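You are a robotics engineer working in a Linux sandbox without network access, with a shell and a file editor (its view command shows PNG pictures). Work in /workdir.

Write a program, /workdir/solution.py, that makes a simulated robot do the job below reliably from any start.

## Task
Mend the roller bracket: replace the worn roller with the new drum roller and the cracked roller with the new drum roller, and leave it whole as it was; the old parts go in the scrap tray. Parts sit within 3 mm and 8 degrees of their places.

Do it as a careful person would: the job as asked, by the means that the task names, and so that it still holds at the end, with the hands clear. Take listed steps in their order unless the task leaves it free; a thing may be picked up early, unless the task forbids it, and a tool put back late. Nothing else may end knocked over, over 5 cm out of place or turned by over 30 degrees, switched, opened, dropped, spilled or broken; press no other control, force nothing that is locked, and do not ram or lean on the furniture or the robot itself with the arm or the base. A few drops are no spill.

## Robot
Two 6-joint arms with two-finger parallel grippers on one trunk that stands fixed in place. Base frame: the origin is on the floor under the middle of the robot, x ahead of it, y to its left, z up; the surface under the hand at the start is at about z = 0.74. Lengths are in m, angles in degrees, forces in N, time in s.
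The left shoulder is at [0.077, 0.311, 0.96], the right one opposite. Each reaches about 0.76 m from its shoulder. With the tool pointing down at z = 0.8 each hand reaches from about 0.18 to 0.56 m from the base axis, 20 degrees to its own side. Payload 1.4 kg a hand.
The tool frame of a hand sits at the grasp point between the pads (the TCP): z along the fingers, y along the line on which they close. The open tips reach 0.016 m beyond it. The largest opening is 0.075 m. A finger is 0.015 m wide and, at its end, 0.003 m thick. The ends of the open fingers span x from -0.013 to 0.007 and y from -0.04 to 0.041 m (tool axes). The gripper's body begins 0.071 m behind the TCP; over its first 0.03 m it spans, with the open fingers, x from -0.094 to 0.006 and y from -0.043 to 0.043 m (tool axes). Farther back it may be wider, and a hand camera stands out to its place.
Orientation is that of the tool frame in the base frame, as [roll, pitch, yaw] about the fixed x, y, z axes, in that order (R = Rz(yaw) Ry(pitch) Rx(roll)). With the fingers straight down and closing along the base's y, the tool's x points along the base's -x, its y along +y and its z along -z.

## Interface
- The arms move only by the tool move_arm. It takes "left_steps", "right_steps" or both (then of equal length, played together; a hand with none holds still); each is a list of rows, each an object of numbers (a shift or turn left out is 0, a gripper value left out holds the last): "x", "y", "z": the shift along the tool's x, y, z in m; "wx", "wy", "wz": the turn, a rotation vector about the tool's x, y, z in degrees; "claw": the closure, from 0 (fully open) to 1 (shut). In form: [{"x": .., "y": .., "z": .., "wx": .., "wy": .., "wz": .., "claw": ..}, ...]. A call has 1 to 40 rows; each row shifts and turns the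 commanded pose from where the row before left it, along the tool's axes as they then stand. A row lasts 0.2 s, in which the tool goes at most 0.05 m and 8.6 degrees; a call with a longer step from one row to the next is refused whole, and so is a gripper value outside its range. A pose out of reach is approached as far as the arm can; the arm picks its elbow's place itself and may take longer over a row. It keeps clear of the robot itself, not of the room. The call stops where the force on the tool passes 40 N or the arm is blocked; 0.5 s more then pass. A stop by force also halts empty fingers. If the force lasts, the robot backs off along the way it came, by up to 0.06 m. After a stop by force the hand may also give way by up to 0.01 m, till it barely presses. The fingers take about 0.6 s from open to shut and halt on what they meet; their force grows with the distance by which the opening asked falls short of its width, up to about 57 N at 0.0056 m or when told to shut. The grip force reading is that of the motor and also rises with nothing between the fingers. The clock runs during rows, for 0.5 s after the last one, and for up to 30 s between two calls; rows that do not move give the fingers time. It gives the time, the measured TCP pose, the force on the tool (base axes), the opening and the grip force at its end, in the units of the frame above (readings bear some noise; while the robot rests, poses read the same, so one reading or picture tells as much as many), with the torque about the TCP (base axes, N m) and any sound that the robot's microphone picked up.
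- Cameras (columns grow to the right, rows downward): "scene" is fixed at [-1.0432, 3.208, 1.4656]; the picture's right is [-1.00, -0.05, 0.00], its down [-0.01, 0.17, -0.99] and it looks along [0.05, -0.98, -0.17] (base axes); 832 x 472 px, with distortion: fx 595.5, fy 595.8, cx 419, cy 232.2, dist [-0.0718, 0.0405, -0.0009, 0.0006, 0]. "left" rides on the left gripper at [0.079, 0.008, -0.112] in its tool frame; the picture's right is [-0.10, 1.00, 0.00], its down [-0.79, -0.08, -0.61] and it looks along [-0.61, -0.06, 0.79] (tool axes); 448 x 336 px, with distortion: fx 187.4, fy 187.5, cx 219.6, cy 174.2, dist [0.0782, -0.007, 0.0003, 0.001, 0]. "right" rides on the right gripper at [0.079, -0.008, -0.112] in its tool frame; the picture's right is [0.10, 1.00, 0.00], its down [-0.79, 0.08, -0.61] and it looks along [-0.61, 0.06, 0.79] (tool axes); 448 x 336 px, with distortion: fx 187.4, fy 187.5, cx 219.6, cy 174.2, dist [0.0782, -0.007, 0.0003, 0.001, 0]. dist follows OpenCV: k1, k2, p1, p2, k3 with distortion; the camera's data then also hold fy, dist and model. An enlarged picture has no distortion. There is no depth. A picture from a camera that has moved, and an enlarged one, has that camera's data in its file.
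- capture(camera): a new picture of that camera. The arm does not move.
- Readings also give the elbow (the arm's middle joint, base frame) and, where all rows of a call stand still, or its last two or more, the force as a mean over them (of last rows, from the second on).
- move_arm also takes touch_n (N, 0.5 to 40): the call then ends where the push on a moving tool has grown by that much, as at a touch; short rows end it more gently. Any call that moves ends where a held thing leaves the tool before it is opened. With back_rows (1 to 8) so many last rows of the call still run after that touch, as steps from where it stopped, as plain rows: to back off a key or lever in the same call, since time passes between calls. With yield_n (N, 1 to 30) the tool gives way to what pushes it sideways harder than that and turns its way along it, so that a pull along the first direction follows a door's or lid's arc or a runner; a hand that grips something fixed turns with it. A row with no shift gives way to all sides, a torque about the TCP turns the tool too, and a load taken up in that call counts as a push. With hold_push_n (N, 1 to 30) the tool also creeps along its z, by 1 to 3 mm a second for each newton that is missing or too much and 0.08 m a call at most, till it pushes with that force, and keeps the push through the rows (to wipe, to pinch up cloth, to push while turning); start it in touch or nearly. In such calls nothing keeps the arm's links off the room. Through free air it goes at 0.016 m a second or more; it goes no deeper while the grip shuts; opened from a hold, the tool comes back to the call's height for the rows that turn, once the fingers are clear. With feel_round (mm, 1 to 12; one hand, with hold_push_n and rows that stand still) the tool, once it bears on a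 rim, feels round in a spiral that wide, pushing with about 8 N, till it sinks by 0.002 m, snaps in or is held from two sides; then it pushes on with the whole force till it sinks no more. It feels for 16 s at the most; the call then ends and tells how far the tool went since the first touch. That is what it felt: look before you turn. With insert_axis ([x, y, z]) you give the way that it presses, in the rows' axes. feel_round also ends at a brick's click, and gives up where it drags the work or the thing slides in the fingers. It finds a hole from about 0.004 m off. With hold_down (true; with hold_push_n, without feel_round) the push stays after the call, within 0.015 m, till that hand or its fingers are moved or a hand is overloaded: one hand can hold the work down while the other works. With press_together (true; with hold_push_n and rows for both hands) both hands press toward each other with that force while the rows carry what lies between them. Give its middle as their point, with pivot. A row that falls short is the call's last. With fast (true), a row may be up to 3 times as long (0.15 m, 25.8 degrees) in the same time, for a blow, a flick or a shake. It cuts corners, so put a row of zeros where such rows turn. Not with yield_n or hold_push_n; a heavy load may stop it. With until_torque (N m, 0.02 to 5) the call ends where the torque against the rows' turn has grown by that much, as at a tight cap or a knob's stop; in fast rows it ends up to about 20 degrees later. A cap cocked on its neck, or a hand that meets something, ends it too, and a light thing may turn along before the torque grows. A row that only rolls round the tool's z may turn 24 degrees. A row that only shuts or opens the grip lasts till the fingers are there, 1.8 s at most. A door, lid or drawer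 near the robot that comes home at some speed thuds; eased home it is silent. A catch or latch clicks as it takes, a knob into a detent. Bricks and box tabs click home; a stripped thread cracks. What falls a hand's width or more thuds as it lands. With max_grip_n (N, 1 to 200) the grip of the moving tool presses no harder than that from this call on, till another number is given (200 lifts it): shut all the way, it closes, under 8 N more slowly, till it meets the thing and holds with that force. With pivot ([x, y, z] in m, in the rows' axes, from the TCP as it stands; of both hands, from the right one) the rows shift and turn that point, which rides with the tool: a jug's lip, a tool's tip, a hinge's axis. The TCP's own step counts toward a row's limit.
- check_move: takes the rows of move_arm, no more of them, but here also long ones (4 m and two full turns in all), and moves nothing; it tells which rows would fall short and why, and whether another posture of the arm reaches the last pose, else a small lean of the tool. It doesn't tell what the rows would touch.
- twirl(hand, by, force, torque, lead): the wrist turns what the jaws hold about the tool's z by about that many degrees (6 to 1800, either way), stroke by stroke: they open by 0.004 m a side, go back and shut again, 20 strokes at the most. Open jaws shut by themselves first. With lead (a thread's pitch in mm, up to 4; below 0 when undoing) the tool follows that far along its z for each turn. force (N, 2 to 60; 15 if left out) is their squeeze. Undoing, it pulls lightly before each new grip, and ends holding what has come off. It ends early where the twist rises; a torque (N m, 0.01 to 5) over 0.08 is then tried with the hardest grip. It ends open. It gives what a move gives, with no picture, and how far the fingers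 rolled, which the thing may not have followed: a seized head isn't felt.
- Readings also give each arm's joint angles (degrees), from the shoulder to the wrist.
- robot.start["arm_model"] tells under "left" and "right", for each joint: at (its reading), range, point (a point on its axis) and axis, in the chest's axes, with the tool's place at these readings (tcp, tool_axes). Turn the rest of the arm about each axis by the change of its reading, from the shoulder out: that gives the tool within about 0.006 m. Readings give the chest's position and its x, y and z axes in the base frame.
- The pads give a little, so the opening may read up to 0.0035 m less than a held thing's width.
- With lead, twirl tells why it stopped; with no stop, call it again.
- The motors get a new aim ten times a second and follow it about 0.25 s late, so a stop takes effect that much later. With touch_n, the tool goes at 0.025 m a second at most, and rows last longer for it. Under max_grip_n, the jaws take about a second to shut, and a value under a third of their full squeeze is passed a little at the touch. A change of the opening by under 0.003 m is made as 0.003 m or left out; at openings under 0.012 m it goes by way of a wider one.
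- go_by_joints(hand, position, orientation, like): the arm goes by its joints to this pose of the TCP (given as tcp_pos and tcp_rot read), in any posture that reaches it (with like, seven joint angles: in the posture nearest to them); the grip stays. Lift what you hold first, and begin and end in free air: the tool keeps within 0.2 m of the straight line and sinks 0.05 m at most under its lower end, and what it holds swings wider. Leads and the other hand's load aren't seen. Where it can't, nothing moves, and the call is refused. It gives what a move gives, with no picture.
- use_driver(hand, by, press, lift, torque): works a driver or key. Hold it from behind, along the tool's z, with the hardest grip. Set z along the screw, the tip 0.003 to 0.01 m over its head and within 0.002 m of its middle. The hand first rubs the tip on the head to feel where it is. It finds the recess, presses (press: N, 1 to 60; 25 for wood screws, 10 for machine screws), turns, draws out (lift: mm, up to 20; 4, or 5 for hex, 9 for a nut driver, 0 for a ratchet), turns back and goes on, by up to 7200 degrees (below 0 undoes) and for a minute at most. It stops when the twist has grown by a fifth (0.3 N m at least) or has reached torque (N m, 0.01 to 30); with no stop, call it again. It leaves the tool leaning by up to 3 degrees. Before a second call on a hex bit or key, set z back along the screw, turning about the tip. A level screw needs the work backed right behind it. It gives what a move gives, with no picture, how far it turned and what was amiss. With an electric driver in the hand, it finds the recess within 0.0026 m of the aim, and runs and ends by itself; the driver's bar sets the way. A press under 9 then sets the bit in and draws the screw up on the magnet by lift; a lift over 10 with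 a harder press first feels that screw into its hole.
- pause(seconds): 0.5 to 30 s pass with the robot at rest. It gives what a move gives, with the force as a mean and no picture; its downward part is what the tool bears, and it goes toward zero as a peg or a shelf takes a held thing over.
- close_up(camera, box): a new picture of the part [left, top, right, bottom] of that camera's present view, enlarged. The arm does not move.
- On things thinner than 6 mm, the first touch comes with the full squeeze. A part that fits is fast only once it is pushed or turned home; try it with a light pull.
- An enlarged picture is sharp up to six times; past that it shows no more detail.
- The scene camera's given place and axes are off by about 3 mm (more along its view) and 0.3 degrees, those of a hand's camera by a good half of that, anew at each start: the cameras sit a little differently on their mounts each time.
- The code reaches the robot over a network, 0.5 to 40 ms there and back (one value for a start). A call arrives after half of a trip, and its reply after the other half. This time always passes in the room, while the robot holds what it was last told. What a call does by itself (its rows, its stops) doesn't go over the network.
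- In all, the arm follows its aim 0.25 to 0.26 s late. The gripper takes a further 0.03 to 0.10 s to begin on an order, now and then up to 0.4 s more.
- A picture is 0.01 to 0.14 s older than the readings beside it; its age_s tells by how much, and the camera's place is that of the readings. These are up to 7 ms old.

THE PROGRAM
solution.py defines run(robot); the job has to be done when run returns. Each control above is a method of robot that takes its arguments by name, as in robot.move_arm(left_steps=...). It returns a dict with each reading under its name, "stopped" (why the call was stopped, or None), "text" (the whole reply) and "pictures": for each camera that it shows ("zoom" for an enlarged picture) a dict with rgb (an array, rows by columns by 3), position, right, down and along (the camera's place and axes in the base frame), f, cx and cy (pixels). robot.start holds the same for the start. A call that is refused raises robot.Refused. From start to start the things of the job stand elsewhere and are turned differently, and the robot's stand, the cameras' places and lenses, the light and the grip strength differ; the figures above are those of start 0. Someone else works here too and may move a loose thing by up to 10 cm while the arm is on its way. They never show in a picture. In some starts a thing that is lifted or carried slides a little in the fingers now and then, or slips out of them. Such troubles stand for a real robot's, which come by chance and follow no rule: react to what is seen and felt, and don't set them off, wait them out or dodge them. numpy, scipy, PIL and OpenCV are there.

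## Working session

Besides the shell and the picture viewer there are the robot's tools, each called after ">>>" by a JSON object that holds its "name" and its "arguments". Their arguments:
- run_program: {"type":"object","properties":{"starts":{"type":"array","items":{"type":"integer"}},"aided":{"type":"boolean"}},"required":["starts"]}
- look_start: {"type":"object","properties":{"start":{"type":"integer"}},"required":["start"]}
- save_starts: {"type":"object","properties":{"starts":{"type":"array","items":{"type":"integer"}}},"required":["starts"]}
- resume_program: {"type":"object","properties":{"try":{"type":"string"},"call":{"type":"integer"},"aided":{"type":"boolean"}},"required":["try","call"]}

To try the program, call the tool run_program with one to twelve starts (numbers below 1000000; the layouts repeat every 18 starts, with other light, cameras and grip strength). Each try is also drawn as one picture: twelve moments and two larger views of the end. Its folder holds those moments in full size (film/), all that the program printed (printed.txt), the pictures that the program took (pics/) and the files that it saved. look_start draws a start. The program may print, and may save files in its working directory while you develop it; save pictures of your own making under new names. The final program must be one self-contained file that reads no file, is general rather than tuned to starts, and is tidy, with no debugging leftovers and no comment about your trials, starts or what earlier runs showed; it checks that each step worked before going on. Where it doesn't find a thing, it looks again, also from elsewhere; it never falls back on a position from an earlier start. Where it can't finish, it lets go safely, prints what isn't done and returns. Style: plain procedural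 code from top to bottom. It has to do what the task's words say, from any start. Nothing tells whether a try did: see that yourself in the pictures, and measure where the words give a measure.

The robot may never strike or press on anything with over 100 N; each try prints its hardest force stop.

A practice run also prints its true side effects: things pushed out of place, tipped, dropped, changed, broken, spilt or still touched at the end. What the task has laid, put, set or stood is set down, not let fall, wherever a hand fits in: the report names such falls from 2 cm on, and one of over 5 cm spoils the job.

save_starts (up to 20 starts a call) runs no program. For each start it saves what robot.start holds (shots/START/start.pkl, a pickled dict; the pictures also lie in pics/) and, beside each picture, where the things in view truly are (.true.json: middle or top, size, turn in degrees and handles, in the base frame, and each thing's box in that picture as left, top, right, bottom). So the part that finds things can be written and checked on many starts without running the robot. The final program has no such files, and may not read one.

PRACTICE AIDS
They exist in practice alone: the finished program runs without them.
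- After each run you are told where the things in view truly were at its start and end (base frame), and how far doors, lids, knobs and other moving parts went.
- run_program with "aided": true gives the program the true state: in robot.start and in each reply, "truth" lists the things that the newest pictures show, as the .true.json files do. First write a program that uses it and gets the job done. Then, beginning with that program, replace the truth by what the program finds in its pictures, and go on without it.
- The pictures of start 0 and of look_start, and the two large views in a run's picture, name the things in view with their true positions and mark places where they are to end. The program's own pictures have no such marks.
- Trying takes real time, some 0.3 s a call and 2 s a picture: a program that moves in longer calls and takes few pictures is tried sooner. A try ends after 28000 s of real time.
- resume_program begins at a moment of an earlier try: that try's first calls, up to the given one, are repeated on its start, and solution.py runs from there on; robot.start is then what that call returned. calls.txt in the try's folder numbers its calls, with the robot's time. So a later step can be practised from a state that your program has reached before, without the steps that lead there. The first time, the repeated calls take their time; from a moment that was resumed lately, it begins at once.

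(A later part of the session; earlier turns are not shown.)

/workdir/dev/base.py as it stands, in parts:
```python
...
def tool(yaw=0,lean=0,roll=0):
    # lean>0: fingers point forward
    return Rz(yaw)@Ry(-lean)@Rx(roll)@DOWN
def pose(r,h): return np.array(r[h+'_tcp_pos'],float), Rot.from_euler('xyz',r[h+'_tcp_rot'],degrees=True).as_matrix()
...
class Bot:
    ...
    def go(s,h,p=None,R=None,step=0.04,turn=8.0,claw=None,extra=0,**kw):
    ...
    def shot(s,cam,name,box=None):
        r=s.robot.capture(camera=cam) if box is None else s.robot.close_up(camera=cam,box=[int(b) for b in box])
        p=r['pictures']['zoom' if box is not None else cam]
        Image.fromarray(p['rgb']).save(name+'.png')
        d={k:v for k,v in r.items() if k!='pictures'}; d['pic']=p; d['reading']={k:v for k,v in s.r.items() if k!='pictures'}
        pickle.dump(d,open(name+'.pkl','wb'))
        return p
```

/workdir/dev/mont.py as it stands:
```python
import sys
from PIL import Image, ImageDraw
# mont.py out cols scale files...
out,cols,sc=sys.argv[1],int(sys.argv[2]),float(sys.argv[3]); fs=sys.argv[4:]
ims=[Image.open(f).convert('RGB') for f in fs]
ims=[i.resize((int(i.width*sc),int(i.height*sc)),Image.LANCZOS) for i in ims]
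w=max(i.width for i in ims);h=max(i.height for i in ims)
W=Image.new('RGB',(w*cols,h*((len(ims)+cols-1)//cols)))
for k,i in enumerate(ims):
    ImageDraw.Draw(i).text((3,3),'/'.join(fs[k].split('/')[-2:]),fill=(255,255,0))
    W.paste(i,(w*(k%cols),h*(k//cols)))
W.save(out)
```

```bash
cd /workdir; cat $(ls -d runs/* | tail -1)/printed.txt
```

```text
left cmd [0.45 0.2  0.88] err mm [-10.9  -2.    2.4] rot [-0.2  1.6 -1. ] F [-5.9, 2.8, -0.8] w 0.075 0.0 None []
pause t 3.6 pos [439.9 197.8 882.4] err [-10.1  -2.2   2.4] rot [-0.3  1.5 -0.7] F [-4.8, 1.8, -0.9] [15.4, 22.3, 0.0, 99.9, 39.8, 94.3, 14.0] None
pause t 4.6 pos [439.9 197.8 882.4] err [-10.1  -2.2   2.4] rot [-0.3  1.5 -0.7] F [-5.7, 1.6, 0.3] [15.4, 22.3, 0.0, 99.9, 39.8, 94.3, 14.0] None
pause t 5.6 pos [439.9 197.8 882.4] err [-10.1  -2.2   2.4] rot [-0.3  1.5 -0.7] F [-4.7, 1.0, -0.8] [15.4, 22.3, 0.0, 99.9, 39.8, 94.3, 14.0] None
pause t 6.7 pos [439.9 197.8 882.4] err [-10.1  -2.2   2.4] rot [-0.3  1.5 -0.7] F [-5.4, 1.3, 0.1] [15.4, 22.3, 0.0, 99.9, 39.8, 94.3, 14.0] None
zero t 7.4 pos [439.9 197.8 882.4] err [-10.1  -2.2   2.4] rot [-0.3  1.5 -0.7] F [-4.6, 1.1, -1.2] [15.4, 22.3, 0.0, 99.9, 39.8, 94.3, 14.0] None
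zero t 8.2 pos [439.9 197.8 882.4] err [-10.1  -2.2   2.4] rot [-0.3  1.5 -0.7] F [-5.5, 2.1, -0.8] [15.4, 22.3, 0.0, 99.9, 39.8, 94.3, 14.0] None
zero t 8.9 pos [439.9 197.8 882.4] err [-10.1  -2.2   2.4] rot [-0.3  1.5 -0.7] F [-5.2, 1.3, -0.6] [15.4, 22.3, 0.0, 99.9, 39.8, 94.3, 14.0] None
[1. 0. 0.] t 9.6 pos [440.9 197.8 883.2] err [-10.1  -2.2   3.2] rot [-0.4  1.3 -0.7] F [-5.8, 1.7, -0.5] [15.3, 22.3, 0.0, 99.7, 39.7, 94.3, 14.0] None
[1. 0. 0.] t 10.3 pos [441.7 198.5 883.3] err [-10.3  -1.5   3.3] rot [-0.4  1.2 -0.6] F [-5.5, 0.9, -0.8] [15.2, 22.3, 0.0, 99.7, 39.6, 94.3, 13.9] None
[1. 0. 0.] t 11.1 pos [442.3 198.4 882.3] err [-10.7  -1.6   2.3] rot [-0.4  1.2 -0.6] F [-5.8, 0.2, 0.5] [15.2, 22.6, 0.0, 99.6, 39.6, 94.3, 13.9] None
[1. 0. 0.] t 11.8 pos [442.9 198.4 881.6] err [-11.1  -1.6   1.6] rot [-0.4  1.3 -0.6] F [-6.5, 2.1, -0.3] [15.2, 22.8, 0.0, 99.4, 39.6, 94.3, 13.9] None
[1. 0. 0.] t 12.6 pos [443.9 198.3 882.4] err [-11.1  -1.7   2.4] rot [-0.4  1.1 -0.6] F [-6.3, 0.9, -1.1] [15.1, 22.8, 0.0, 99.2, 39.6, 94.3, 13.9] None
[1. 0. 0.] t 13.3 pos [445.  198.7 882.8] err [-11.   -1.3   2.8] rot [-0.4  1.  -0.5] F [-6.6, 0.8, -0.6] [15.0, 22.9, 0.0, 99.0, 39.6, 94.3, 13.9] None
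[-1. -0. -0.] t 14.0 pos [445.  198.6 882.8] err [-10.   -1.4   2.8] rot [-0.4  1.  -0.5] F [-5.7, 1.7, -0.3] [15.0, 22.9, 0.0, 99.0, 39.6, 94.3, 13.9] None
[-1. -0. -0.] t 14.8 pos [445.  198.5 882.9] err [-9.  -1.5  2.9] rot [-0.4  1.  -0.5] F [-4.6, 1.3, -0.4] [15.1, 22.9, 0.0, 99.0, 39.6, 94.3, 13.9] None
[-1. -0. -0.] t 15.5 pos [445.  198.4 883. ] err [-8.  -1.6  3. ] rot [-0.4  1.  -0.5] F [-4.1, 0.5, 0.4] [15.1, 22.9, 0.0, 99.0, 39.6, 94.3, 13.9] None
[-1. -0. -0.] t 16.2 pos [445.2 198.3 883.1] err [-6.8 -1.7  3.1] rot [-0.5  0.9 -0.6] F [-2.6, 0.2, 0.5] [15.1, 22.9, 0.0, 99.0, 39.5, 94.3, 13.9] None
[-1. -0. -0.] t 16.9 pos [445.8 197.8 883.4] err [-5.2 -2.2  3.4] rot [-0.5  0.8 -0.6] F [-0.9, -0.6, 1.2] [15.1, 22.9, 0.0, 99.0, 39.4, 94.3, 13.9] None
[-1. -0. -0.] t 17.7 pos [446.1 197.9 883.5] err [-3.9 -2.1  3.5] rot [-0.5  0.7 -0.6] F [0.6, -0.8, 0.6] [15.1, 22.8, 0.0, 99.0, 39.4, 94.3, 13.9] None
[0. 1. 0.] t 18.4 pos [446.4 197.8 883.5] err [-3.6 -3.2  3.5] rot [-0.5  0.6 -0.5] F [-0.4, -0.3, 0.9] [15.1, 22.9, 0.0, 99.0, 39.3, 94.3, 13.9] None
[0. 1. 0.] t 19.2 pos [446.9 197.8 883.6] err [-3.1 -4.2  3.6] rot [-0.6  0.5 -0.5] F [1.0, -0.2, 0.5] [15.0, 22.8, 0.0, 99.0, 39.2, 94.3, 13.9] None
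[0. 1. 0.] t 19.9 pos [447.7 197.9 883.7] err [-2.3 -5.1  3.7] rot [-0.6  0.4 -0.5] F [-0.4, -1.0, 1.3] [15.0, 22.9, 0.0, 99.0, 39.0, 94.3, 13.9] None
[0. 1. 0.] t 20.6 pos [448.  199.2 883.8] err [-2.  -4.8  3.8] rot [-0.6  0.4 -0.4] F [1.3, -0.9, 1.5] [14.9, 22.8, 0.0, 99.0, 39.0, 94.3, 13.9] None
[0. 1. 0.] t 21.4 pos [448.3 200.1 883.6] err [-1.7 -4.9  3.6] rot [-0.6  0.4 -0.2] F [0.9, -1.0, 1.2] [14.7, 22.8, 0.0, 99.0, 39.0, 94.3, 13.8] None
[0. 1. 0.] t 22.1 pos [448.5 201.1 883.8] err [-1.5 -4.9  3.8] rot [-0.6  0.4 -0.1] F [1.0, -1.1, 0.5] [14.6, 22.8, 0.0, 99.0, 39.0, 94.3, 13.8] None
[-0. -1. -0.] t 22.8 pos [448.5 201.1 883.8] err [-1.5 -3.9  3.8] rot [-0.6  0.4 -0.1] F [-0.2, -1.6, 1.7] [14.6, 22.8, 0.0, 99.0, 39.0, 94.3, 13.8] None
[-0. -1. -0.] t 23.6 pos [448.5 200.9 883.8] err [-1.5 -3.1  3.8] rot [-0.6  0.4 -0.1] F [0.4, -1.0, 0.6] [14.6, 22.8, 0.0, 99.0, 39.0, 94.3, 13.8] None
[-0. -1. -0.] t 24.3 pos [448.4 200.7 883.8] err [-1.6 -2.3  3.8] rot [-0.6  0.4 -0.1] F [1.5, 0.5, 0.9] [14.6, 22.8, 0.0, 99.0, 39.0, 94.3, 13.9] None
[-0. -1. -0.] t 25.0 pos [448.3 200.  883.7] err [-1.7 -2.   3.7] rot [-0.6  0.4 -0.2] F [0.9, 0.5, 1.1] [14.7, 22.9, 0.0, 99.0, 39.0, 94.3, 13.9] None
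[-0. -1. -0.] t 25.8 pos [448.3 199.9 883.7] err [-1.7 -1.1  3.7] rot [-0.6  0.4 -0.2] F [1.0, -0.6, 1.5] [14.7, 22.9, 0.0, 99.0, 39.0, 94.3, 13.9] None
[-0. -1. -0.] t 26.5 pos [447.9 199.1 883.7] err [-2.1 -0.9  3.7] rot [-0.6  0.4 -0.3] F [1.0, -1.2, 1.4] [14.8, 22.9, 0.0, 99.0, 39.0, 94.3, 13.9] None
[0. 0. 1.] t 27.2 pos [447.9 199.1 883.8] err [-2.1 -0.9  2.8] rot [-0.6  0.4 -0.3] F [0.3, -0.4, 1.0] [14.8, 22.9, 0.0, 99.0, 39.0, 94.3, 13.9] None
[0. 0. 1.] t 28.0 pos [447.8 198.9 883.8] err [-2.2 -1.1  1.8] rot [-0.6  0.4 -0.3] F [-1.0, 0.6, 1.0] [14.9, 22.9, 0.0, 99.0, 39.0, 94.3, 13.9] None
[0. 0. 1.] t 28.7 pos [447.9 199.3 883.9] err [-2.1 -0.7  0.9] rot [-0.6  0.4 -0.3] F [-2.0, 0.8, 0.1] [14.8, 22.8, 0.0, 99.0, 39.0, 94.3, 13.9] None
[0. 0. 1.] t 29.4 pos [447.8 198.9 883.9] err [-2.2 -1.1 -0.1] rot [-0.6  0.4 -0.3] F [-1.4, 0.4, 0.3] [14.9, 22.8, 0.0, 99.0, 39.0, 94.3, 13.9] None
[0. 0. 1.] t 30.2 pos [447.8 199.2 884. ] err [-2.2 -0.8 -1. ] rot [-0.6  0.4 -0.3] F [-1.0, 0.3, -0.1] [14.8, 22.8, 0.0, 99.0, 39.0, 94.3, 13.9] None
[0. 0. 1.] t 30.9 pos [447.8 199.2 884.1] err [-2.2 -0.8 -1.9] rot [-0.6  0.4 -0.3] F [-0.8, 0.2, -0.9] [14.8, 22.8, 0.0, 99.0, 39.1, 94.3, 13.9] None
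[-0. -0. -1.] t 31.6 pos [447.8 199.2 884.1] err [-2.2 -0.8 -0.9] rot [-0.6  0.4 -0.3] F [-1.6, 1.0, 0.8] [14.8, 22.8, 0.0, 99.0, 39.1, 94.3, 13.9] None
[-0. -0. -1.] t 32.4 pos [448.1 199.5 883.8] err [-1.9 -0.5 -0.2] rot [-0.6  0.4 -0.2] F [0.1, -0.8, 0.3] [14.8, 22.8, 0.0, 99.0, 39.0, 94.3, 13.9] None
[-0. -0. -1.] t 33.1 pos [448.  199.3 883.8] err [-2.  -0.7  0.8] rot [-0.6  0.4 -0.2] F [0.4, -0.2, 0.4] [14.8, 22.8, 0.0, 99.0, 39.0, 94.3, 13.9] None
[-0. -0. -1.] t 33.8 pos [448.  199.1 883.7] err [-2.  -0.9  1.7] rot [-0.6  0.4 -0.3] F [-0.1, 1.3, -0.1] [14.8, 22.8, 0.0, 99.0, 39.0, 94.3, 13.9] None
[-0. -0. -1.] t 34.6 pos [448.  199.1 883.7] err [-2.  -0.9  2.7] rot [-0.6  0.4 -0.3] F [0.2, -0.5, 0.7] [14.8, 22.8, 0.0, 99.0, 39.0, 94.3, 13.9] None
[-0. -0. -1.] t 35.3 pos [448.  199.  883.6] err [-2.  -1.   3.6] rot [-0.6  0.4 -0.3] F [0.1, 0.4, 1.6] [14.8, 22.9, 0.0, 99.0, 39.0, 94.3, 13.9] None
[5. 0. 0.] t 36.4 pos [448.1 199.9 883.2] err [-6.9 -0.1  3.2] rot [-0.6  0.4 -0.2] F [-4.0, 1.8, 0.1] [14.7, 22.9, 0.0, 99.0, 39.0, 94.3, 13.9] None
[-5. -0. -0.] t 37.6 pos [448.1 198.9 883.5] err [-1.9 -1.1  3.5] rot [-0.6  0.4 -0.3] F [0.5, 0.6, 1.7] [14.9, 22.9, 0.0, 99.0, 39.0, 94.3, 13.9] None
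[-5. -0. -0.] t 38.7 pos [444.5 199.3 879.4] err [-0.5 -0.7 -0.6] rot [-0.5  0.8 -0.4] F [3.5, -0.6, 0.9] [15.0, 22.8, 0.0, 100.0, 38.5, 94.3, 14.0] None
[5. 0. 0.] t 39.8 pos [444.6 200.  878.9] err [-5.4  0.  -1.1] rot [-0.5  0.9 -0.3] F [-1.7, 1.2, -0.3] [14.9, 22.9, 0.0, 100.1, 38.4, 94.3, 13.9] None
[20.  0.  0.] t 41.0 pos [467.3 196.2 882.4] err [-2.7 -3.8  2.4] rot [-0.9 -1.  -0.2] F [-6.4, 0.2, -1.4] [14.5, 25.8, 0.0, 95.3, 38.3, 94.3, 13.8] None
[-20.  -0.  -0.] t 42.1 pos [450.  198.7 869.8] err [  0.   -1.3 -10.2] rot [-0.2  1.8 -0.3] F [6.1, -1.7, -0.2] [14.8, 25.4, 0.0, 98.4, 38.5, 94.3, 13.9] None
[0. 5. 0.] t 43.2 pos [449.  200.7 871.9] err [-1.  -4.3 -8.1] rot [-0.3  1.6 -0.1] F [7.1, -2.8, -0.2] [14.6, 24.8, 0.0, 98.8, 38.5, 94.3, 13.8] None
[-0. -5. -0.] t 44.4 pos [448.7 199.  871.8] err [-1.3 -1.  -8.2] rot [-0.3  1.6 -0.3] F [3.8, -1.7, -0.1] [14.9, 24.9, 0.0, 98.8, 38.5, 94.3, 13.9] None
[-0. -5. -0.] t 45.5 pos [447.9 196.2 871.7] err [-2.1  1.2 -8.3] rot [-0.3  1.6 -0.4] F [3.3, 0.6, -1.7] [15.2, 24.9, 0.0, 98.7, 38.5, 94.4, 14.2] None
[0. 5. 0.] t 46.6 pos [448.6 198.4 871.9] err [-1.4 -1.6 -8.1] rot [-0.3  1.6 -0.2] F [5.1, -0.6, -0.9] [14.9, 24.8, 0.0, 98.7, 38.5, 94.3, 14.1] None
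[ 0. 20.  0.] t 47.8 pos [449.2 219.7 871.7] err [-0.8 -0.3 -8.3] rot [0.2 1.9 0.9] F [7.0, -2.2, 0.3] [12.1, 24.2, 0.0, 99.6, 38.5, 94.2, 12.3] None
[ -0. -20.  -0.] t 48.9 pos [445.1 201.2 871.5] err [-4.9  1.2 -8.5] rot [ 0.   1.9 -0.5] F [0.1, 1.5, -1.0] [14.7, 24.3, 0.0, 99.6, 38.5, 94.3, 13.5] None
[0. 0. 5.] t 50.0 pos [445.1 201.4 871.8] err [ -4.9   1.4 -13.2] rot [ 0.   1.9 -0.5] F [-1.5, 0.4, -2.4] [14.7, 24.3, 0.0, 99.5, 38.5, 94.3, 13.5] None
[-0. -0. -5.] t 51.2 pos [445.2 201.4 871.6] err [-4.8  1.4 -8.4] rot [ 0.   1.9 -0.5] F [1.5, 0.2, -1.6] [14.7, 24.3, 0.0, 99.6, 38.5, 94.3, 13.5] None
[-0. -0. -5.] t 52.3 pos [446.4 201.  871.3] err [-3.6  1.  -3.7] rot [-0.1  1.6 -0.5] F [4.2, -0.3, 1.6] [14.7, 24.3, 0.0, 99.6, 38.1, 94.3, 13.5] None
[0. 0. 5.] t 53.5 pos [446.6 200.8 871.5] err [-3.4  0.8 -8.5] rot [-0.1  1.5 -0.5] F [3.0, -0.2, -0.8] [14.7, 24.3, 0.0, 99.6, 38.1, 94.3, 13.6] None
[ 0.  0. 20.] t 54.6 pos [444.4 201.5 885.2] err [ -5.6   1.5 -14.8] rot [-0.1  1.8 -0.5] F [0.1, 0.8, -4.2] [14.7, 23.1, 0.0, 98.1, 41.1, 94.3, 13.6] None
[ -0.  -0. -20.] t 55.7 pos [448.6 200.4 882.4] err [-1.4  0.4  2.4] rot [-0.4  0.6 -0.5] F [4.0, -0.6, 1.1] [14.7, 23.2, 0.0, 98.7, 39.2, 94.3, 13.6] None
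time: 56.6
left_tcp_pos: [0.4486, 0.2001, 0.8823]
left_tcp_rot: [-179.6, 19.4, 179.6]
left_wrist_force: [3.2, 0.2, 1.0]
left_mean force: [3.05, 0.04, 1.33]
left_moment: [0.0, 0.09, -0.07]
left_gripper_width: 0.0379
left_gripper_force: 0.0
left_joint angles: [14.7, 23.2, 0.0, 98.7, 39.1, 94.4, 13.6]
left_elbow: [0.1801, 0.268, 1.2029]
right_tcp_pos: [0.298, -0.1452, 1.0148]
right_tcp_rot: [178.8, -0.1, -179.1]
right_wrist_force: [0.7, -0.2, -0.2]
right_mean force: [-0.03, 0.06, -0.07]
right_moment: [-0.03, -0.01, 0.01]
right_gripper_width: 0.075
right_gripper_force: 0.0
right_joint angles: [28.2, 11.0, 0.0, 84.6, 84.0, 88.8, 27.3]
right_elbow: [0.1219, -0.2672, 1.2191]
left joints allow a turn about the tool's z of: [140.0, -100.0]
chest position: [0.0, 0.0, 0.9601]
chest axes: [[1.0, 0.0, 0.0], [0.0, 1.0, 0.0], [0.0, 0.0, 1.0]]
0.55 0.034 0.1 57.4
0.6 0.03 0.1 58.6
0.8 0.015 0.0 59.5
0.9 0.0079 0.1 60.3
1.0 0.0 44.0 61.2
0.6 0.03 0.0 62.1
0.3 0.052 0.0 63.1
0 0.075 0.1 64.0
left hand would fall short: row 2 (row 2: the arm can't take that pose from this posture; short by 0.158 m and 0.0 degrees; no clear posture reaches the last pose from here)
dict_keys(['stopped', 'text', 'every row is in reach', 'pictures'])
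['Refused', 'start']
```

```bash
cd /workdir; cat > dev/kin.py <<'E'
import numpy as np
from scipy.spatial.transform import Rotation as Rot
JOINTS=[0,1,3,4,5,6]
def frame(R=np.eye(3),p=(0,0,0)):
    T=np.eye(4);T[:3,:3]=R;T[:3,3]=p;return T
def make_arm(start,h):
    m=start['arm_model'][h]
    C=frame(np.array(start['chest axes']).T,start['chest position'])
    ax=np.array(m['axis'])[JOINTS]@C[:3,:3].T; ax/=np.linalg.norm(ax,axis=1)[:,None]
    pt=np.array(m['point'])[JOINTS]@C[:3,:3].T+C[:3,3]
    R=Rot.from_matrix(np.array(m['tool_axes']).T).as_matrix()
    return dict(at=np.array(m['at'])[JOINTS],axis=ax,point=pt,tcp=C@frame(R,m['tcp']),range=np.array(m['range'])[JOINTS])
def fk(arm,q,jac=False):
    T=np.eye(4);A=[];P=[]
    Rs=Rot.from_rotvec(arm['axis']*(q-arm['at'])[:,None],degrees=True).as_matrix()
    for R,a,p in zip(Rs,arm['axis'],arm['point']):
        A.append(T[:3,:3]@a);P.append(T[:3,:3]@p+T[:3,3])
        T=T@frame(R,p-R@p)
    T=T@arm['tcp']
    if not jac: return T
    A=np.array(A);P=np.array(P)
    return T,np.vstack([np.cross(A,T[:3,3]-P).T,A.T]),A,P
def diff(A,B):
    return np.r_[A[:3,3]-B[:3,3],Rot.from_matrix(A[:3,:3]@B[:3,:3].T).as_rotvec()]
def ik(arm,T,q):
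    q=np.array(q,float)
    for i in range(60):
        F,J,_,_=fk(arm,q,True); e=diff(T,F)
        if np.abs(e).max()<1e-6: break
        dq=np.degrees(np.linalg.solve(J.T@J+1e-5*np.eye(6),J.T@e))
        q=np.clip(q+dq*min(1,15/np.abs(dq).max()),arm['range'][:,0],arm['range'][:,1])
    return q,np.abs(diff(T,fk(arm,q))).max()<1e-4
E
cat > /tmp/r.py <<'E'
import sys;sys.path.insert(0,'dev')
from kin import *; from base import *
import glob
s=pickle.load(open('shots/0/start.pkl','rb'))
arms={h:make_arm(s,h) for h in('left','right')}
for f in sorted(glob.glob('runs/003_start0/?.pkl')):
    r=pickle.load(open(f,'rb'))['reading']
    for h in arms:
        p,R=pose(r,h); d=diff(frame(R,p),fk(arms[h],np.array(r[h+'_joint angles'])[JOINTS]))
        print(f[-5:],h,(d[:3]*1000).round(1),np.degrees(d[3:]).round(2),end=' | ')
    print()
print(pickle.load(open(f,'rb')).keys())
a=arms['left']
for z in (0.765,0.82,0.88):
  for lean in (0,10,20,30,40,50,60,70):
    ok=[]
    for r in np.arange(0.1,0.8,0.005):
        q,good=ik(a,frame(tool(0,lean),[0.06+r,0.3,z]),[0,30,90,40,90,0])
        if good and q[2]>15 and abs(q[3])<82: ok.append(r)
    print(z,lean,round(min(ok),3),round(max(ok),3))
print(fk(a,np.array([0,0,90,90,90,0.]),True))
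E
python3 /tmp/r.py
```

```text
a.pkl left [ 0.  -0.4 -0.5] [-0.02  0.1  -0.12] | a.pkl right [ 0.   0.2 -0.2] [0.01 0.01 0.06] | 
b.pkl left [ 0.  -0.4 -0.5] [-0.02  0.1  -0.12] | b.pkl right [ 0.2 -0.4 -0.3] [ 0.01  0.05 -0.09] | 
c.pkl left [ 0.1 -0.4 -0.5] [-0.02  0.1  -0.12] | c.pkl right [-0.1 -0.   0.1] [-0.03 -0.   -0.  ] | 
d.pkl left [0.5 0.3 0. ] [-0.01 -0.11 -0.02] | d.pkl right [-0.3  0.2 -0.2] [-0.01 -0.01  0.02] | 
e.pkl left [ 0.3  0.1 -0.1] [ 0.03 -0.01 -0.  ] | e.pkl right [-0.3  0.2 -0.2] [-0.01 -0.01  0.02] | 
f.pkl left [-0.  -0.1 -0.6] [-0.02  0.03  0.02] | f.pkl right [-0.3  0.2 -0.2] [-0.01 -0.01  0.02] | 
dict_keys(['stopped', 'text', 'taken', 'truth', 'pic', 'reading'])
0.765 0 0.1 0.49
0.765 10 0.1 0.53
0.765 20 0.135 0.57
0.765 30 0.18 0.615
0.765 40 0.225 0.655
0.765 50 0.265 0.69
0.765 60 0.33 0.72
0.765 70 0.435 0.74
0.82 0 0.1 0.475
0.82 10 0.1 0.52
0.82 20 0.1 0.565
0.82 30 0.1 0.61
0.82 40 0.19 0.65
0.82 50 0.25 0.685
0.82 60 0.29 0.72
0.82 70 0.36 0.745
0.88 0 0.1 0.45
0.88 10 0.1 0.505
0.88 20 0.1 0.55
0.88 30 0.1 0.595
0.88 40 0.1 0.635
0.88 50 0.145 0.68
0.88 60 0.24 0.715
0.88 70 0.305 0.74
(array([[-9.99999998e-01, -4.02697546e-04, -2.83062674e-05,
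         2.80843271e-01],
       [-4.02698992e-04,  9.99999998e-01,  5.07064028e-05,
         3.00092792e-01],
       [ 2.82834135e-05,  5.07170644e-05, -9.99999998e-01,
         1.04382632e+00],
       [ 0.00000000e+00,  0.00000000e+00,  0.00000000e+00,
         1.00000000e+00]]), array([[ 6.87915260e-05,  8.37263171e-02, -1.80278877e-01,
        -2.40293127e-01, -6.35262588e-05,  6.54611536e-05],
       [-2.20963271e-01,  2.73672966e-05, -5.89270573e-05,
        -7.85436825e-05,  1.66304658e-01, -4.40062121e-02],
       [ 0.00000000e+00, -2.00966042e-01, -2.00960536e-01,
         4.39982967e-02, -3.06825412e-05, -2.61430063e-06],
       [ 0.00000000e+00, -3.26866104e-04, -3.26866104e-04,
        -3.26866104e-04,  9.99999922e-01,  4.60789441e-05],
       [ 0.00000000e+00,  9.99999947e-01,  9.99999947e-01,
         9.99999947e-01,  3.81968199e-04, -5.93389914e-05],
       [-1.00000000e+00,  0.00000000e+00,  1.24174148e-17,
        -5.16648686e-18, -1.03095016e-04,  9.99999997e-01]]), array([[ 0.00000000e+00,  0.00000000e+00, -1.00000000e+00],
       [-3.26866104e-04,  9.99999947e-01,  0.00000000e+00],
       [-3.26866104e-04,  9.99999947e-01,  1.24174148e-17],
       [-3.26866104e-04,  9.99999947e-01, -5.16648686e-18],
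       [ 9.99999922e-01,  3.81968199e-04, -1.03095016e-04],
       [ 4.60789441e-05, -5.93389914e-05,  9.99999997e-01]]), array([[0.05988   , 0.300024  , 0.9192    ],
       [0.07987725, 0.30000834, 0.9601    ],
       [0.07988276, 0.29999459, 1.22410521],
       [0.32484157, 0.30008146, 1.28411946],
       [0.36435154, 0.30015537, 1.21012238],
       [0.32485552, 0.30015048, 1.17481113]]))
```

```bash
cd /workdir; cat > dev/e1.py <<'E'
def proj(p,X):
    d=np.array(X)-p['position']; z=d@p['along']
    return p['cx']+p['f']*(d@p['right'])/z, p['cy']+p['f']*(d@p['down'])/z
def zoom(b,cam,name,X,half=75):
    p=b.shot(cam,name)
    u,v=proj(p,X)
    u=np.clip(u,half,448-half); v=np.clip(v,half*.75,336-half*.75)
    b.shot(cam,name+'z',[u-half,v-half*.75,u+half,v+half*.75])
def run(robot):
    b=Bot(robot)
    pickle.dump({k:v for k,v in robot.start.items()},open('start.pkl','wb'))
    th={t['name']:np.array(t['centre']) for t in robot.start['truth'] if 'centre' in t}
    rng=np.random.default_rng(1)
    b.go('right',[0.28,-0.35,0.95],tool(0,10))
    for h,sy,tg in(('left',0.3,'worn roller'),('right',-0.3,'cracked roller')):
        arm=make_arm(robot.start,h)
        k=0
        while k<16:
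            X=th[tg] if k%4!=3 else th['idler pulley']
            az=np.degrees(np.arctan2(X[1]-sy,X[0]-0.06))
            R=tool(az+rng.uniform(-40,40),rng.uniform(5,35))
            p=X+[0,0,rng.uniform(0.075,0.14)]+rng.uniform(-0.015,0.015,3)*[1,1,0]
            q,ok=ik(arm,frame(R,p),[0,30,90,40,90,0])
            if not ok or q[2]<25 or abs(q[3])>80: continue
            if k==0: b.go(h,p+[-0.05,0,0.03],tool(az,25))
            b.go(h,p,R,extra=3)
            zoom(b,h,f'{h}{k:02d}',X+[0,0,0.01])
            k+=1
        if h=='left':
            X=[np.array(t['centre']) for t in robot.start['truth'] if t['name']=='drum roller'][0]
            for k,(ya,le,dz) in enumerate([(0,20,0.08),(20,35,0.06),(-20,15,0.07)]):
                b.go(h,X+[0,0,dz],tool(ya,le),extra=3); zoom(b,h,f'drum{k}',X,60)
        b.go(h,[0.3,sy*1.2,0.9],tool(0,10))
        for c in (0,0.3,0.55,0.8,1.0):
            b.go(h,claw=c,extra=3); b.shot(h,f'fing_{h}{c}'); b.shot(h,f'fing_{h}{c}z',[140,100,300,220])
        b.go(h,claw=0)
E
cat dev/base.py dev/kin.py dev/e1.py > solution.py
```

```text
(no output)
```

>>> {"name": "run_program", "arguments": {"starts": [0,21,47], "aided": true}}

```text
start 0: the program ran to its end; ended at 114 s after 142 calls; force stops 0; side effects: none; picture: runs/005_start0/film.png
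truly, at the start (base frame, m): roller bracket middle [0.467, 0.048, 0.777], turned -107.0 degrees; drum roller middle [0.448, 0.305, 0.761], turned -90.0 degrees; brass spacer middle [0.518, 0.163, 0.798], turned -107.0 degrees; idler pulley middle [0.453, 0.052, 0.778], turned -107.0 degrees; brass spacer middle [0.453, 0.052, 0.798], turned -107.0 degrees; drum roller middle [0.542, 0.305, 0.761], turned -90.0 degrees; brass spacer middle [0.445, -0.076, 0.798], turned -107.0 degrees; roller clip middle [0.521, 0.162, 0.807], turned -107.0 degrees; roller clip middle [0.456, 0.051, 0.807], turned -107.0 degrees; roller clip middle [0.448, -0.077, 0.807], turned -107.0 degrees; worn roller middle [0.518, 0.163, 0.778], turned -107.0 degrees; cracked roller middle [0.445, -0.076, 0.778], turned -107.0 degrees; scrap top [0.5, -0.235, 0.744], turned -89.0 degrees; scrap tray middle [0.5, -0.235, 0.755], turned -89.0 degrees; spares tray middle [0.495, 0.305, 0.746], turned -90.0 degrees; folded blue t-shirt middle [0.384, 0.479, 0.613], turned -89.0 degrees
truly, at the end (base frame, m): roller bracket middle [0.467, 0.048, 0.777], turned -107.0 degrees; drum roller middle [0.448, 0.305, 0.761], turned -90.0 degrees; brass spacer middle [0.518, 0.163, 0.798], turned -107.0 degrees; idler pulley middle [0.453, 0.052, 0.778], turned -107.0 degrees; brass spacer middle [0.453, 0.052, 0.798], turned -107.0 degrees; drum roller middle [0.542, 0.305, 0.761], turned -90.0 degrees; brass spacer middle [0.445, -0.076, 0.798], turned -107.0 degrees; roller clip middle [0.521, 0.162, 0.807], turned -107.0 degrees; roller clip middle [0.456, 0.051, 0.807], turned -107.0 degrees; roller clip middle [0.448, -0.077, 0.807], turned -107.0 degrees; worn roller middle [0.518, 0.163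, 0.778], turned -107.0 degrees; cracked roller middle [0.445, -0.076, 0.778], turned -107.0 degrees; scrap top [0.5, -0.235, 0.744], turned -89.0 degrees; spares tray middle [0.495, 0.305, 0.746], turned -90.0 degrees; scrap tray middle [0.5, -0.235, 0.755], turned -89.0 degrees; teal towel middle [0.493, -0.513, 0.76], its own corners [[0.414, -0.53, 0.743], [0.519, -0.437, 0.744], [0.629, -0.536, 0.743], [0.43, -0.612, 0.745]], 31% lying open
.1 None []
right cmd [ 0.441  -0.0775  0.9002] err mm [-1.5 -0.8 -7.1] rot [-1.5  1.   0.8] F [5.6, 2.7, 0.6] w 0.075 0.1 None []
right cmd [0.4608 0.0549 0.9044] err mm [ 4.  -4.9  8.2] rot [ 0.3 -1.2 -1.3] F [-8.5, -7.2, -3.5] w 0.075 0.1 None []
right cmd [ 0.4447 -0.0846  0.858 ] err mm [ -5.6  -1.1 -11. ] rot [-0.5  2.4  1.4] F [4.9, 3.1, -0.2] w 0.075 0.0 None []
right cmd [ 0.4531 -0.0752  0.8722] err mm [ -2.1  -2.3 -10.5] rot [-0.4  2.1  1. ] F [7.1, 1.7, -0.3] w 0.075 0.0 None []
right cmd [ 0.4554 -0.0873  0.8722] err mm [-0.4  1.1  5.1] rot [-0.1 -1.3 -0.9] F [-7.4, -3.2, -1.5] w 0.075 0.1 None []
right cmd [0.4632 0.0487 0.8681] err mm [ 2.7  3.5 10.8] rot [ 1.8 -0.6  1.1] F [1.5, 1.1, 1.6] w 0.075 0.1 None []
right cmd [ 0.4393 -0.0791  0.8869] err mm [ -1.9  -1.  -10.8] rot [-1.6  1.7 -1.1] F [5.9, 4.6, 0.9] w 0.075 0.0 None []
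right cmd [ 0.4408 -0.0718  0.9023] err mm [ -2.4  -0.5 -10.3] rot [-0.8  2.3  0.9] F [5.6, 4.2, 0.3] w 0.075 0.1 None []
right cmd [ 0.4448 -0.0619  0.8541] err mm [-0.1 -0.   2.5] rot [ 0.1 -1.3 -0.9] F [-5.8, -3.4, -0.3] w 0.075 0.1 None []
right cmd [0.4652 0.0375 0.8666] err mm [ 2.5 -2.6  8.2] rot [ 0.4 -1.6 -1.3] F [-9.7, -7.4, -2.1] w 0.075 0.1 None []
right cmd [ 0.4482 -0.0668  0.9082] err mm [ 9.  -0.6 -6.8] rot [-0.5 -0.6 -1.1] F [2.0, 1.1, -0.5] w 0.075 0.0 None []
right cmd [ 0.4434 -0.0798  0.8547] err mm [ -5.4  -0.3 -11.5] rot [-0.7  2.5  1.7] F [5.2, 2.9, -0.8] w 0.075 0.1 None []
right cmd [ 0.4416 -0.0673  0.8895] err mm [0.2 2.2 5.1] rot [ 1.1 -0.7  1.2] F [-6.6, -3.5, -2.2] w 0.075 0.0 None []
right cmd [0.4466 0.0605 0.8921] err mm [-3.9 -7.5  5.9] rot [-0.8  0.2 -1.5] F [-7.6, -6.5, -1.4] w 0.075 0.0 None []
right cmd [ 0.3  -0.36  0.9 ] err mm [ 8.7  3.2 -1.6] rot [ 1.1 -1.2 -0.7] F [4.7, -0.8, 0.4] w 0.075 0.0 None []
right cmd [ 0.3  -0.36  0.9 ] err mm [ 6.7  3.1 -1.4] rot [ 1.  -0.9 -0.4] F [5.4, -1.4, 0.6] w 0.075 0.1 None []
right cmd [ 0.3  -0.36  0.9 ] err mm [ 6.7  2.9 -1.4] rot [ 1.  -0.9 -0.4] F [4.8, -1.0, 0.3] w 0.0529 0.1 None []
right cmd [ 0.3  -0.36  0.9 ] err mm [ 6.6  2.8 -1.4] rot [ 1.  -0.9 -0.4] F [4.9, -2.0, 0.1] w 0.034 0.0 None []
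right cmd [ 0.3  -0.36  0.9 ] err mm [ 6.7  3.1 -1.4] rot [ 0.9 -0.9 -0.3] F [4.6, -0.9, -0.1] w 0.015 0.0 None []
right cmd [ 0.3  -0.36  0.9 ] err mm [ 6.6  2.8 -1.4] rot [ 0.9 -0.8 -0.4] F [4.4, -0.9, -0.7] w 0.0 43.5 None []
right cmd [ 0.3  -0.36  0.9 ] err mm [ 6.6  2.7 -1.4] rot [ 0.9 -0.8 -0.4] F [4.1, -1.8, 0.3] w 0.0748 0.0 None []

start 21: the program ran to its end; ended at 115 s after 142 calls; force stops 0; side effects: none; picture: runs/005_start21/film.png
truly, at the start (base frame, m): roller bracket middle [0.403, 0.027, 0.777], turned -59.0 degrees; drum roller middle [0.499, 0.298, 0.761], turned -90.0 degrees; brass spacer middle [0.352, 0.142, 0.798], turned -59.0 degrees; idler pulley middle [0.39, 0.019, 0.778], turned -59.0 degrees; brass spacer middle [0.39, 0.019, 0.798], turned -59.0 degrees; drum roller middle [0.593, 0.299, 0.761], turned -90.0 degrees; brass spacer middle [0.48, -0.073, 0.798], turned -59.0 degrees; roller clip middle [0.355, 0.144, 0.807], turned -59.0 degrees; roller clip middle [0.393, 0.021, 0.807], turned -59.0 degrees; roller clip middle [0.483, -0.071, 0.807], turned -59.0 degrees; worn roller middle [0.352, 0.142, 0.778], turned -59.0 degrees; cracked roller middle [0.48, -0.073, 0.778], turned -59.0 degrees; scrap top [0.545, -0.25, 0.744], turned -90.0 degrees; spares tray middle [0.546, 0.298, 0.746], turned -90.0 degrees; scrap tray middle [0.545, -0.25, 0.755], turned -90.0 degrees; soap dish middle [0.337, 0.201, 0.59], turned -90.0 degrees
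truly, at the end (base frame, m): roller bracket middle [0.403, 0.027, 0.777], turned -59.0 degrees; drum roller middle [0.499, 0.298, 0.761], turned -90.0 degrees; brass spacer middle [0.352, 0.142, 0.798], turned -59.0 degrees; idler pulley middle [0.39, 0.019, 0.778], turned -59.0 degrees; brass spacer middle [0.39, 0.019, 0.798], turned -59.0 degrees; thrust washer middle [0.48, -0.073, 0.759], turned -59.0 degrees; drum roller middle [0.593, 0.299, 0.761], turned -90.0 degrees; brass spacer middle [0.48, -0.073, 0.798], turned -59.0 degrees; roller clip middle [0.355, 0.144, 0.807], turned -59.0 degrees; roller clip middle [0.393, 0.021, 0.807], turned -59.0 degrees; roller clip middle [0.483, -0.071, 0.807], turned -59.0 degrees; worn roller middle [0.352, 0.142, 0.778], turned -59.0 degrees; cracked roller middle [0.48, -0.073, 0.778], turned -59.0 degrees; scrap top [0.545, -0.25, 0.744], turned -90.0 degrees; spares tray middle [0.546, 0.298, 0.746], turned -90.0 degrees; scrap tray middle [0.545, -0.25, 0.755], turned -90.0 degrees
d [ 0.4672 -0.0803  0.8697] err mm [-0.1 -0.1  3.5] rot [ 1.6 -0.3 -0.9] F [-7.0, -4.7, -1.3] w 0.0752 0.1 None []
right cmd [0.3876 0.0239 0.8775] err mm [-2.   2.9  6.4] rot [ 1.6 -0.5  1.2] F [-7.5, -7.6, -1.5] w 0.0752 0.1 None []
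right cmd [ 0.476  -0.0745  0.9002] err mm [ -1.3  -3.2 -12.8] rot [-1.8  1.9  0.6] F [6.6, 4.0, -0.1] w 0.0752 0.1 None []
right cmd [ 0.4744 -0.0786  0.8714] err mm [-1.8  3.3  6.3] rot [ 1.1 -0.8  1.4] F [-8.4, -3.8, -1.8] w 0.0752 0.0 None []
right cmd [ 0.4878 -0.0701  0.9044] err mm [ -2.4  -1.1 -14.6] rot [-1.9  1.7 -0.8] F [8.1, 5.4, 0.0] w 0.0752 0.0 None []
right cmd [0.3897 0.0104 0.858 ] err mm [-5.1 -0.2 -3.5] rot [-0.3  1.5  1.3] F [3.7, 3.1, 0.6] w 0.0752 0.1 None []
right cmd [ 0.4881 -0.0722  0.8722] err mm [ -7.2  -1.4 -14.6] rot [-0.8  2.6  1.3] F [4.2, 1.5, -0.4] w 0.0752 0.1 None []
right cmd [ 0.4904 -0.0843  0.8722] err mm [0.1 1.3 6.8] rot [-0.2 -1.5 -0.6] F [-9.1, -3.8, -2.4] w 0.0752 0.1 None []
right cmd [ 0.4902 -0.0763  0.8681] err mm [-0.4  0.3  7.6] rot [ 1.4 -0.5  0.8] F [-6.6, -3.5, -1.8] w 0.0752 0.0 None []
right cmd [0.3843 0.0159 0.8869] err mm [ -0.3  -4.3 -12.3] rot [-2.1  1.4 -1.4] F [6.0, 4.3, 0.4] w 0.0752 0.0 None []
right cmd [ 0.4758 -0.0688  0.9023] err mm [-12.5  -2.5 -18. ] rot [-1.4  3.2  1.6] F [-0.7, -0.8, -2.7] w 0.0752 0.0 None []
right cmd [ 0.4798 -0.0589  0.8541] err mm [-0.7 -0.1  4.1] rot [ 0.1 -1.7 -0.7] F [-6.8, -3.7, -1.1] w 0.0752 0.1 None []
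right cmd [ 0.4922 -0.0875  0.8666] err mm [0.8 0.9 7. ] rot [-0.1 -1.5 -0.6] F [-9.5, -2.9, -0.7] w 0.0752 0.0 None []
right cmd [0.3932 0.0282 0.9082] err mm [ 0.9 -1.6  6.6] rot [ 0.6 -1.4 -1. ] F [-7.8, -6.8, -3.3] w 0.0752 0.0 None []
right cmd [ 0.3  -0.36  0.9 ] err mm [ 0.8  2.9 -2.2] rot [ 1.   1.1 -0.1] F [4.5, -1.5, 0.5] w 0.0752 0.0 None []
right cmd [ 0.3  -0.36  0.9 ] err mm [ 0.9  2.8 -2. ] rot [ 1.   1.1 -0.1] F [4.4, -1.0, 0.4] w 0.0752 0.0 None []
right cmd [ 0.3  -0.36  0.9 ] err mm [ 0.9  2.9 -2. ] rot [ 1.   1.1 -0.1] F [4.7, -0.7, 1.3] w 0.0528 0.0 None []
right cmd [ 0.3  -0.36  0.9 ] err mm [ 0.9  2.7 -2. ] rot [ 1.   1.1 -0.1] F [5.5, -0.8, 0.0] w 0.034 0.0 None []
right cmd [ 0.3  -0.36  0.9 ] err mm [ 0.9  2.9 -2. ] rot [ 1.   1.1 -0.1] F [5.1, -0.6, 0.1] w 0.0152 0.2 None []
right cmd [ 0.3  -0.36  0.9 ] err mm [ 0.9  2.7 -2. ] rot [ 1.   1.1 -0.1] F [5.0, -0.4, 1.0] w 0.0 39.5 None []
right cmd [ 0.3  -0.36  0.9 ] err mm [ 0.9  2.7 -2. ] rot [ 1.   1.1 -0.1] F [5.3, -0.9, 0.5] w 0.0744 0.1 None []

start 47: the program ran to its end; ended at 111 s after 142 calls; force stops 0; side effects: none; picture: runs/005_start47/film.png
truly, at the start (base frame, m): roller bracket middle [0.356, 0.092, 0.777], turned -99.0 degrees; drum roller middle [0.447, 0.356, 0.761], turned -92.0 degrees; brass spacer middle [0.389, 0.213, 0.798], turned -99.0 degrees; idler pulley middle [0.341, 0.094, 0.778], turned -99.0 degrees; brass spacer middle [0.341, 0.094, 0.798], turned -99.0 degrees; drum roller middle [0.541, 0.353, 0.761], turned -92.0 degrees; brass spacer middle [0.352, -0.034, 0.798], turned -99.0 degrees; roller clip middle [0.393, 0.213, 0.807], turned -99.0 degrees; roller clip middle [0.344, 0.093, 0.807], turned -99.0 degrees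; roller clip middle [0.355, -0.035, 0.807], turned -99.0 degrees; worn roller middle [0.389, 0.213, 0.778], turned -99.0 degrees; cracked roller middle [0.352, -0.034, 0.778], turned -99.0 degrees; scrap top [0.492, -0.223, 0.744], turned -83.0 degrees; scrap tray middle [0.492, -0.223, 0.755], turned -83.0 degrees; spares tray middle [0.494, 0.355, 0.746], turned -92.0 degrees; cone tray middle [0.385, -0.165, 0.581], turned -90.0 degrees
truly, at the end (base frame, m): roller bracket middle [0.356, 0.092, 0.777], turned -99.0 degrees; drum roller middle [0.447, 0.356, 0.761], turned -92.0 degrees; brass spacer middle [0.389, 0.213, 0.798], turned -99.0 degrees; idler pulley middle [0.341, 0.094, 0.778], turned -99.0 degrees; brass spacer middle [0.341, 0.094, 0.798], turned -99.0 degrees; drum roller middle [0.541, 0.353, 0.761], turned -92.0 degrees; brass spacer middle [0.352, -0.034, 0.798], turned -99.0 degrees; roller clip middle [0.393, 0.213, 0.807], turned -99.0 degrees; roller clip middle [0.344, 0.093, 0.807], turned -99.0 degrees; roller clip middle [0.355, -0.035, 0.807], turned -99.0 degrees; worn roller middle [0.389, 0.213, 0.778], turned -99.0 degrees; cracked roller middle [0.352, -0.034, 0.778], turned -99.0 degrees; scrap top [0.492, -0.223, 0.744], turned -83.0 degrees; spares tray middle [0.494, 0.355, 0.746], turned -92.0 degrees; teal towel middle [0.493, -0.463, 0.76], its own corners [[0.414, -0.48, 0.743], [0.518, -0.387, 0.744], [0.629, -0.487, 0.743], [0.43, -0.562, 0.745]], 31% lying open; scrap tray middle [0.492, -0.223, 0.755], turned -83.0 degrees
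, -3.0] w 0.075 0.0 None []
right cmd [ 0.3392 -0.0413  0.8697] err mm [-0.8  1.3  2. ] rot [ 1.5 -0.1 -0.5] F [-3.6, -3.6, -0.8] w 0.075 0.1 None []
right cmd [0.3386 0.0989 0.8775] err mm [-1.7  4.4  9.3] rot [ 1.9 -0.4  1.1] F [-6.6, -9.4, -2.4] w 0.075 0.1 None []
right cmd [ 0.348  -0.0355  0.9002] err mm [ 0.2 -2.8 -5.3] rot [-2.1  0.8  0.4] F [4.7, 3.4, 0.5] w 0.075 0.0 None []
right cmd [ 0.3464 -0.0396  0.8714] err mm [-2.6  3.2  2.9] rot [ 1.4 -0.5  1.1] F [-4.9, -4.8, -1.8] w 0.075 0.0 None []
right cmd [ 0.3598 -0.0311  0.9044] err mm [-1.1 -0.8 -8.7] rot [-1.7  0.8 -0.6] F [5.5, 4.8, 0.5] w 0.075 0.0 None []
right cmd [0.3407 0.0854 0.858 ] err mm [-1.3  3.   6.7] rot [ 1.8 -0.8  1.1] F [-4.6, -5.9, -0.1] w 0.075 0.0 None []
right cmd [ 0.3601 -0.0332  0.8722] err mm [-6.5  0.6 -8.3] rot [-1.2  2.1  1.3] F [3.0, 2.3, -0.7] w 0.075 0.1 None []
right cmd [ 0.3624 -0.0453  0.8722] err mm [0.2 1.3 2.6] rot [ 0.2 -1.6 -0.6] F [-5.0, -4.2, -1.5] w 0.075 0.1 None []
right cmd [ 0.3622 -0.0373  0.8681] err mm [-3.2 -1.1  3.1] rot [0.8 0.2 0.7] F [-4.5, -3.9, 0.2] w 0.075 0.1 None []
right cmd [0.3353 0.0909 0.8869] err mm [ -3.3 -11.3   3.3] rot [-1.1 -0.1 -1.3] F [-3.6, -5.8, -0.8] w 0.075 0.0 None []
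right cmd [ 0.3478 -0.0298  0.9023] err mm [-4.7  1.3 -6.9] rot [-1.1  1.7  1.5] F [3.3, 4.6, 0.2] w 0.075 0.0 None []
right cmd [ 0.3518 -0.0199  0.8541] err mm [-0.4 -0.2  3.7] rot [ 0.6 -1.5 -0.6] F [-5.1, -3.1, -1.5] w 0.075 0.1 None []
right cmd [ 0.3642 -0.0485  0.8666] err mm [-0.4  0.4 -1.7] rot [-0.2 -1.  -0.6] F [-3.2, -1.1, -0.8] w 0.075 0.0 None []
right cmd [0.3442 0.1032 0.9082] err mm [3.7 1.7 7.8] rot [ 0.9 -1.7 -0.7] F [-7.4, -9.3, -2.9] w 0.075 0.1 None []
right cmd [ 0.3  -0.36  0.9 ] err mm [-1.2  3.5  1.5] rot [ 1.   0.8 -0.4] F [1.9, -1.3, 1.7] w 0.075 0.1 None []
right cmd [ 0.3  -0.36  0.9 ] err mm [-1.3  2.8  1.3] rot [ 1.   0.8 -0.4] F [1.3, 0.0, 1.7] w 0.075 0.0 None []
right cmd [ 0.3  -0.36  0.9 ] err mm [-1.   2.9  1.4] rot [ 1.   0.7 -0.3] F [1.9, 0.4, 1.7] w 0.053 0.2 None []
right cmd [ 0.3  -0.36  0.9 ] err mm [-0.9  2.8  1.5] rot [ 0.9  0.6 -0.3] F [2.5, 0.6, 1.3] w 0.034 0.0 None []
right cmd [ 0.3  -0.36  0.9 ] err mm [-0.9  2.9  1.4] rot [ 0.9  0.7 -0.3] F [0.6, 0.3, 1.2] w 0.015 0.2 None []
right cmd [ 0.3  -0.36  0.9 ] err mm [-0.7  2.8  1.5] rot [ 0.9  0.6 -0.3] F [1.8, -0.4, 1.7] w 0.0 39.3 None []
right cmd [ 0.3  -0.36  0.9 ] err mm [-0.7  3.   1.4] rot [ 0.9  0.6 -0.2] F [0.9, -0.4, 0.5] w 0.0748 0.0 None []
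```

```bash
cd /workdir; python3 dev/mont.py /tmp/a.png 4 1.0 runs/005_start0/{left00,left00z,fing_left0z,fing_left1.0z}.png runs/005_start21/{right03,right01z,fing_right0.55z,drum1z}.png runs/005_start47/{left07,left01z,right02z,drum0z}.png
```

```text
(no output)
```

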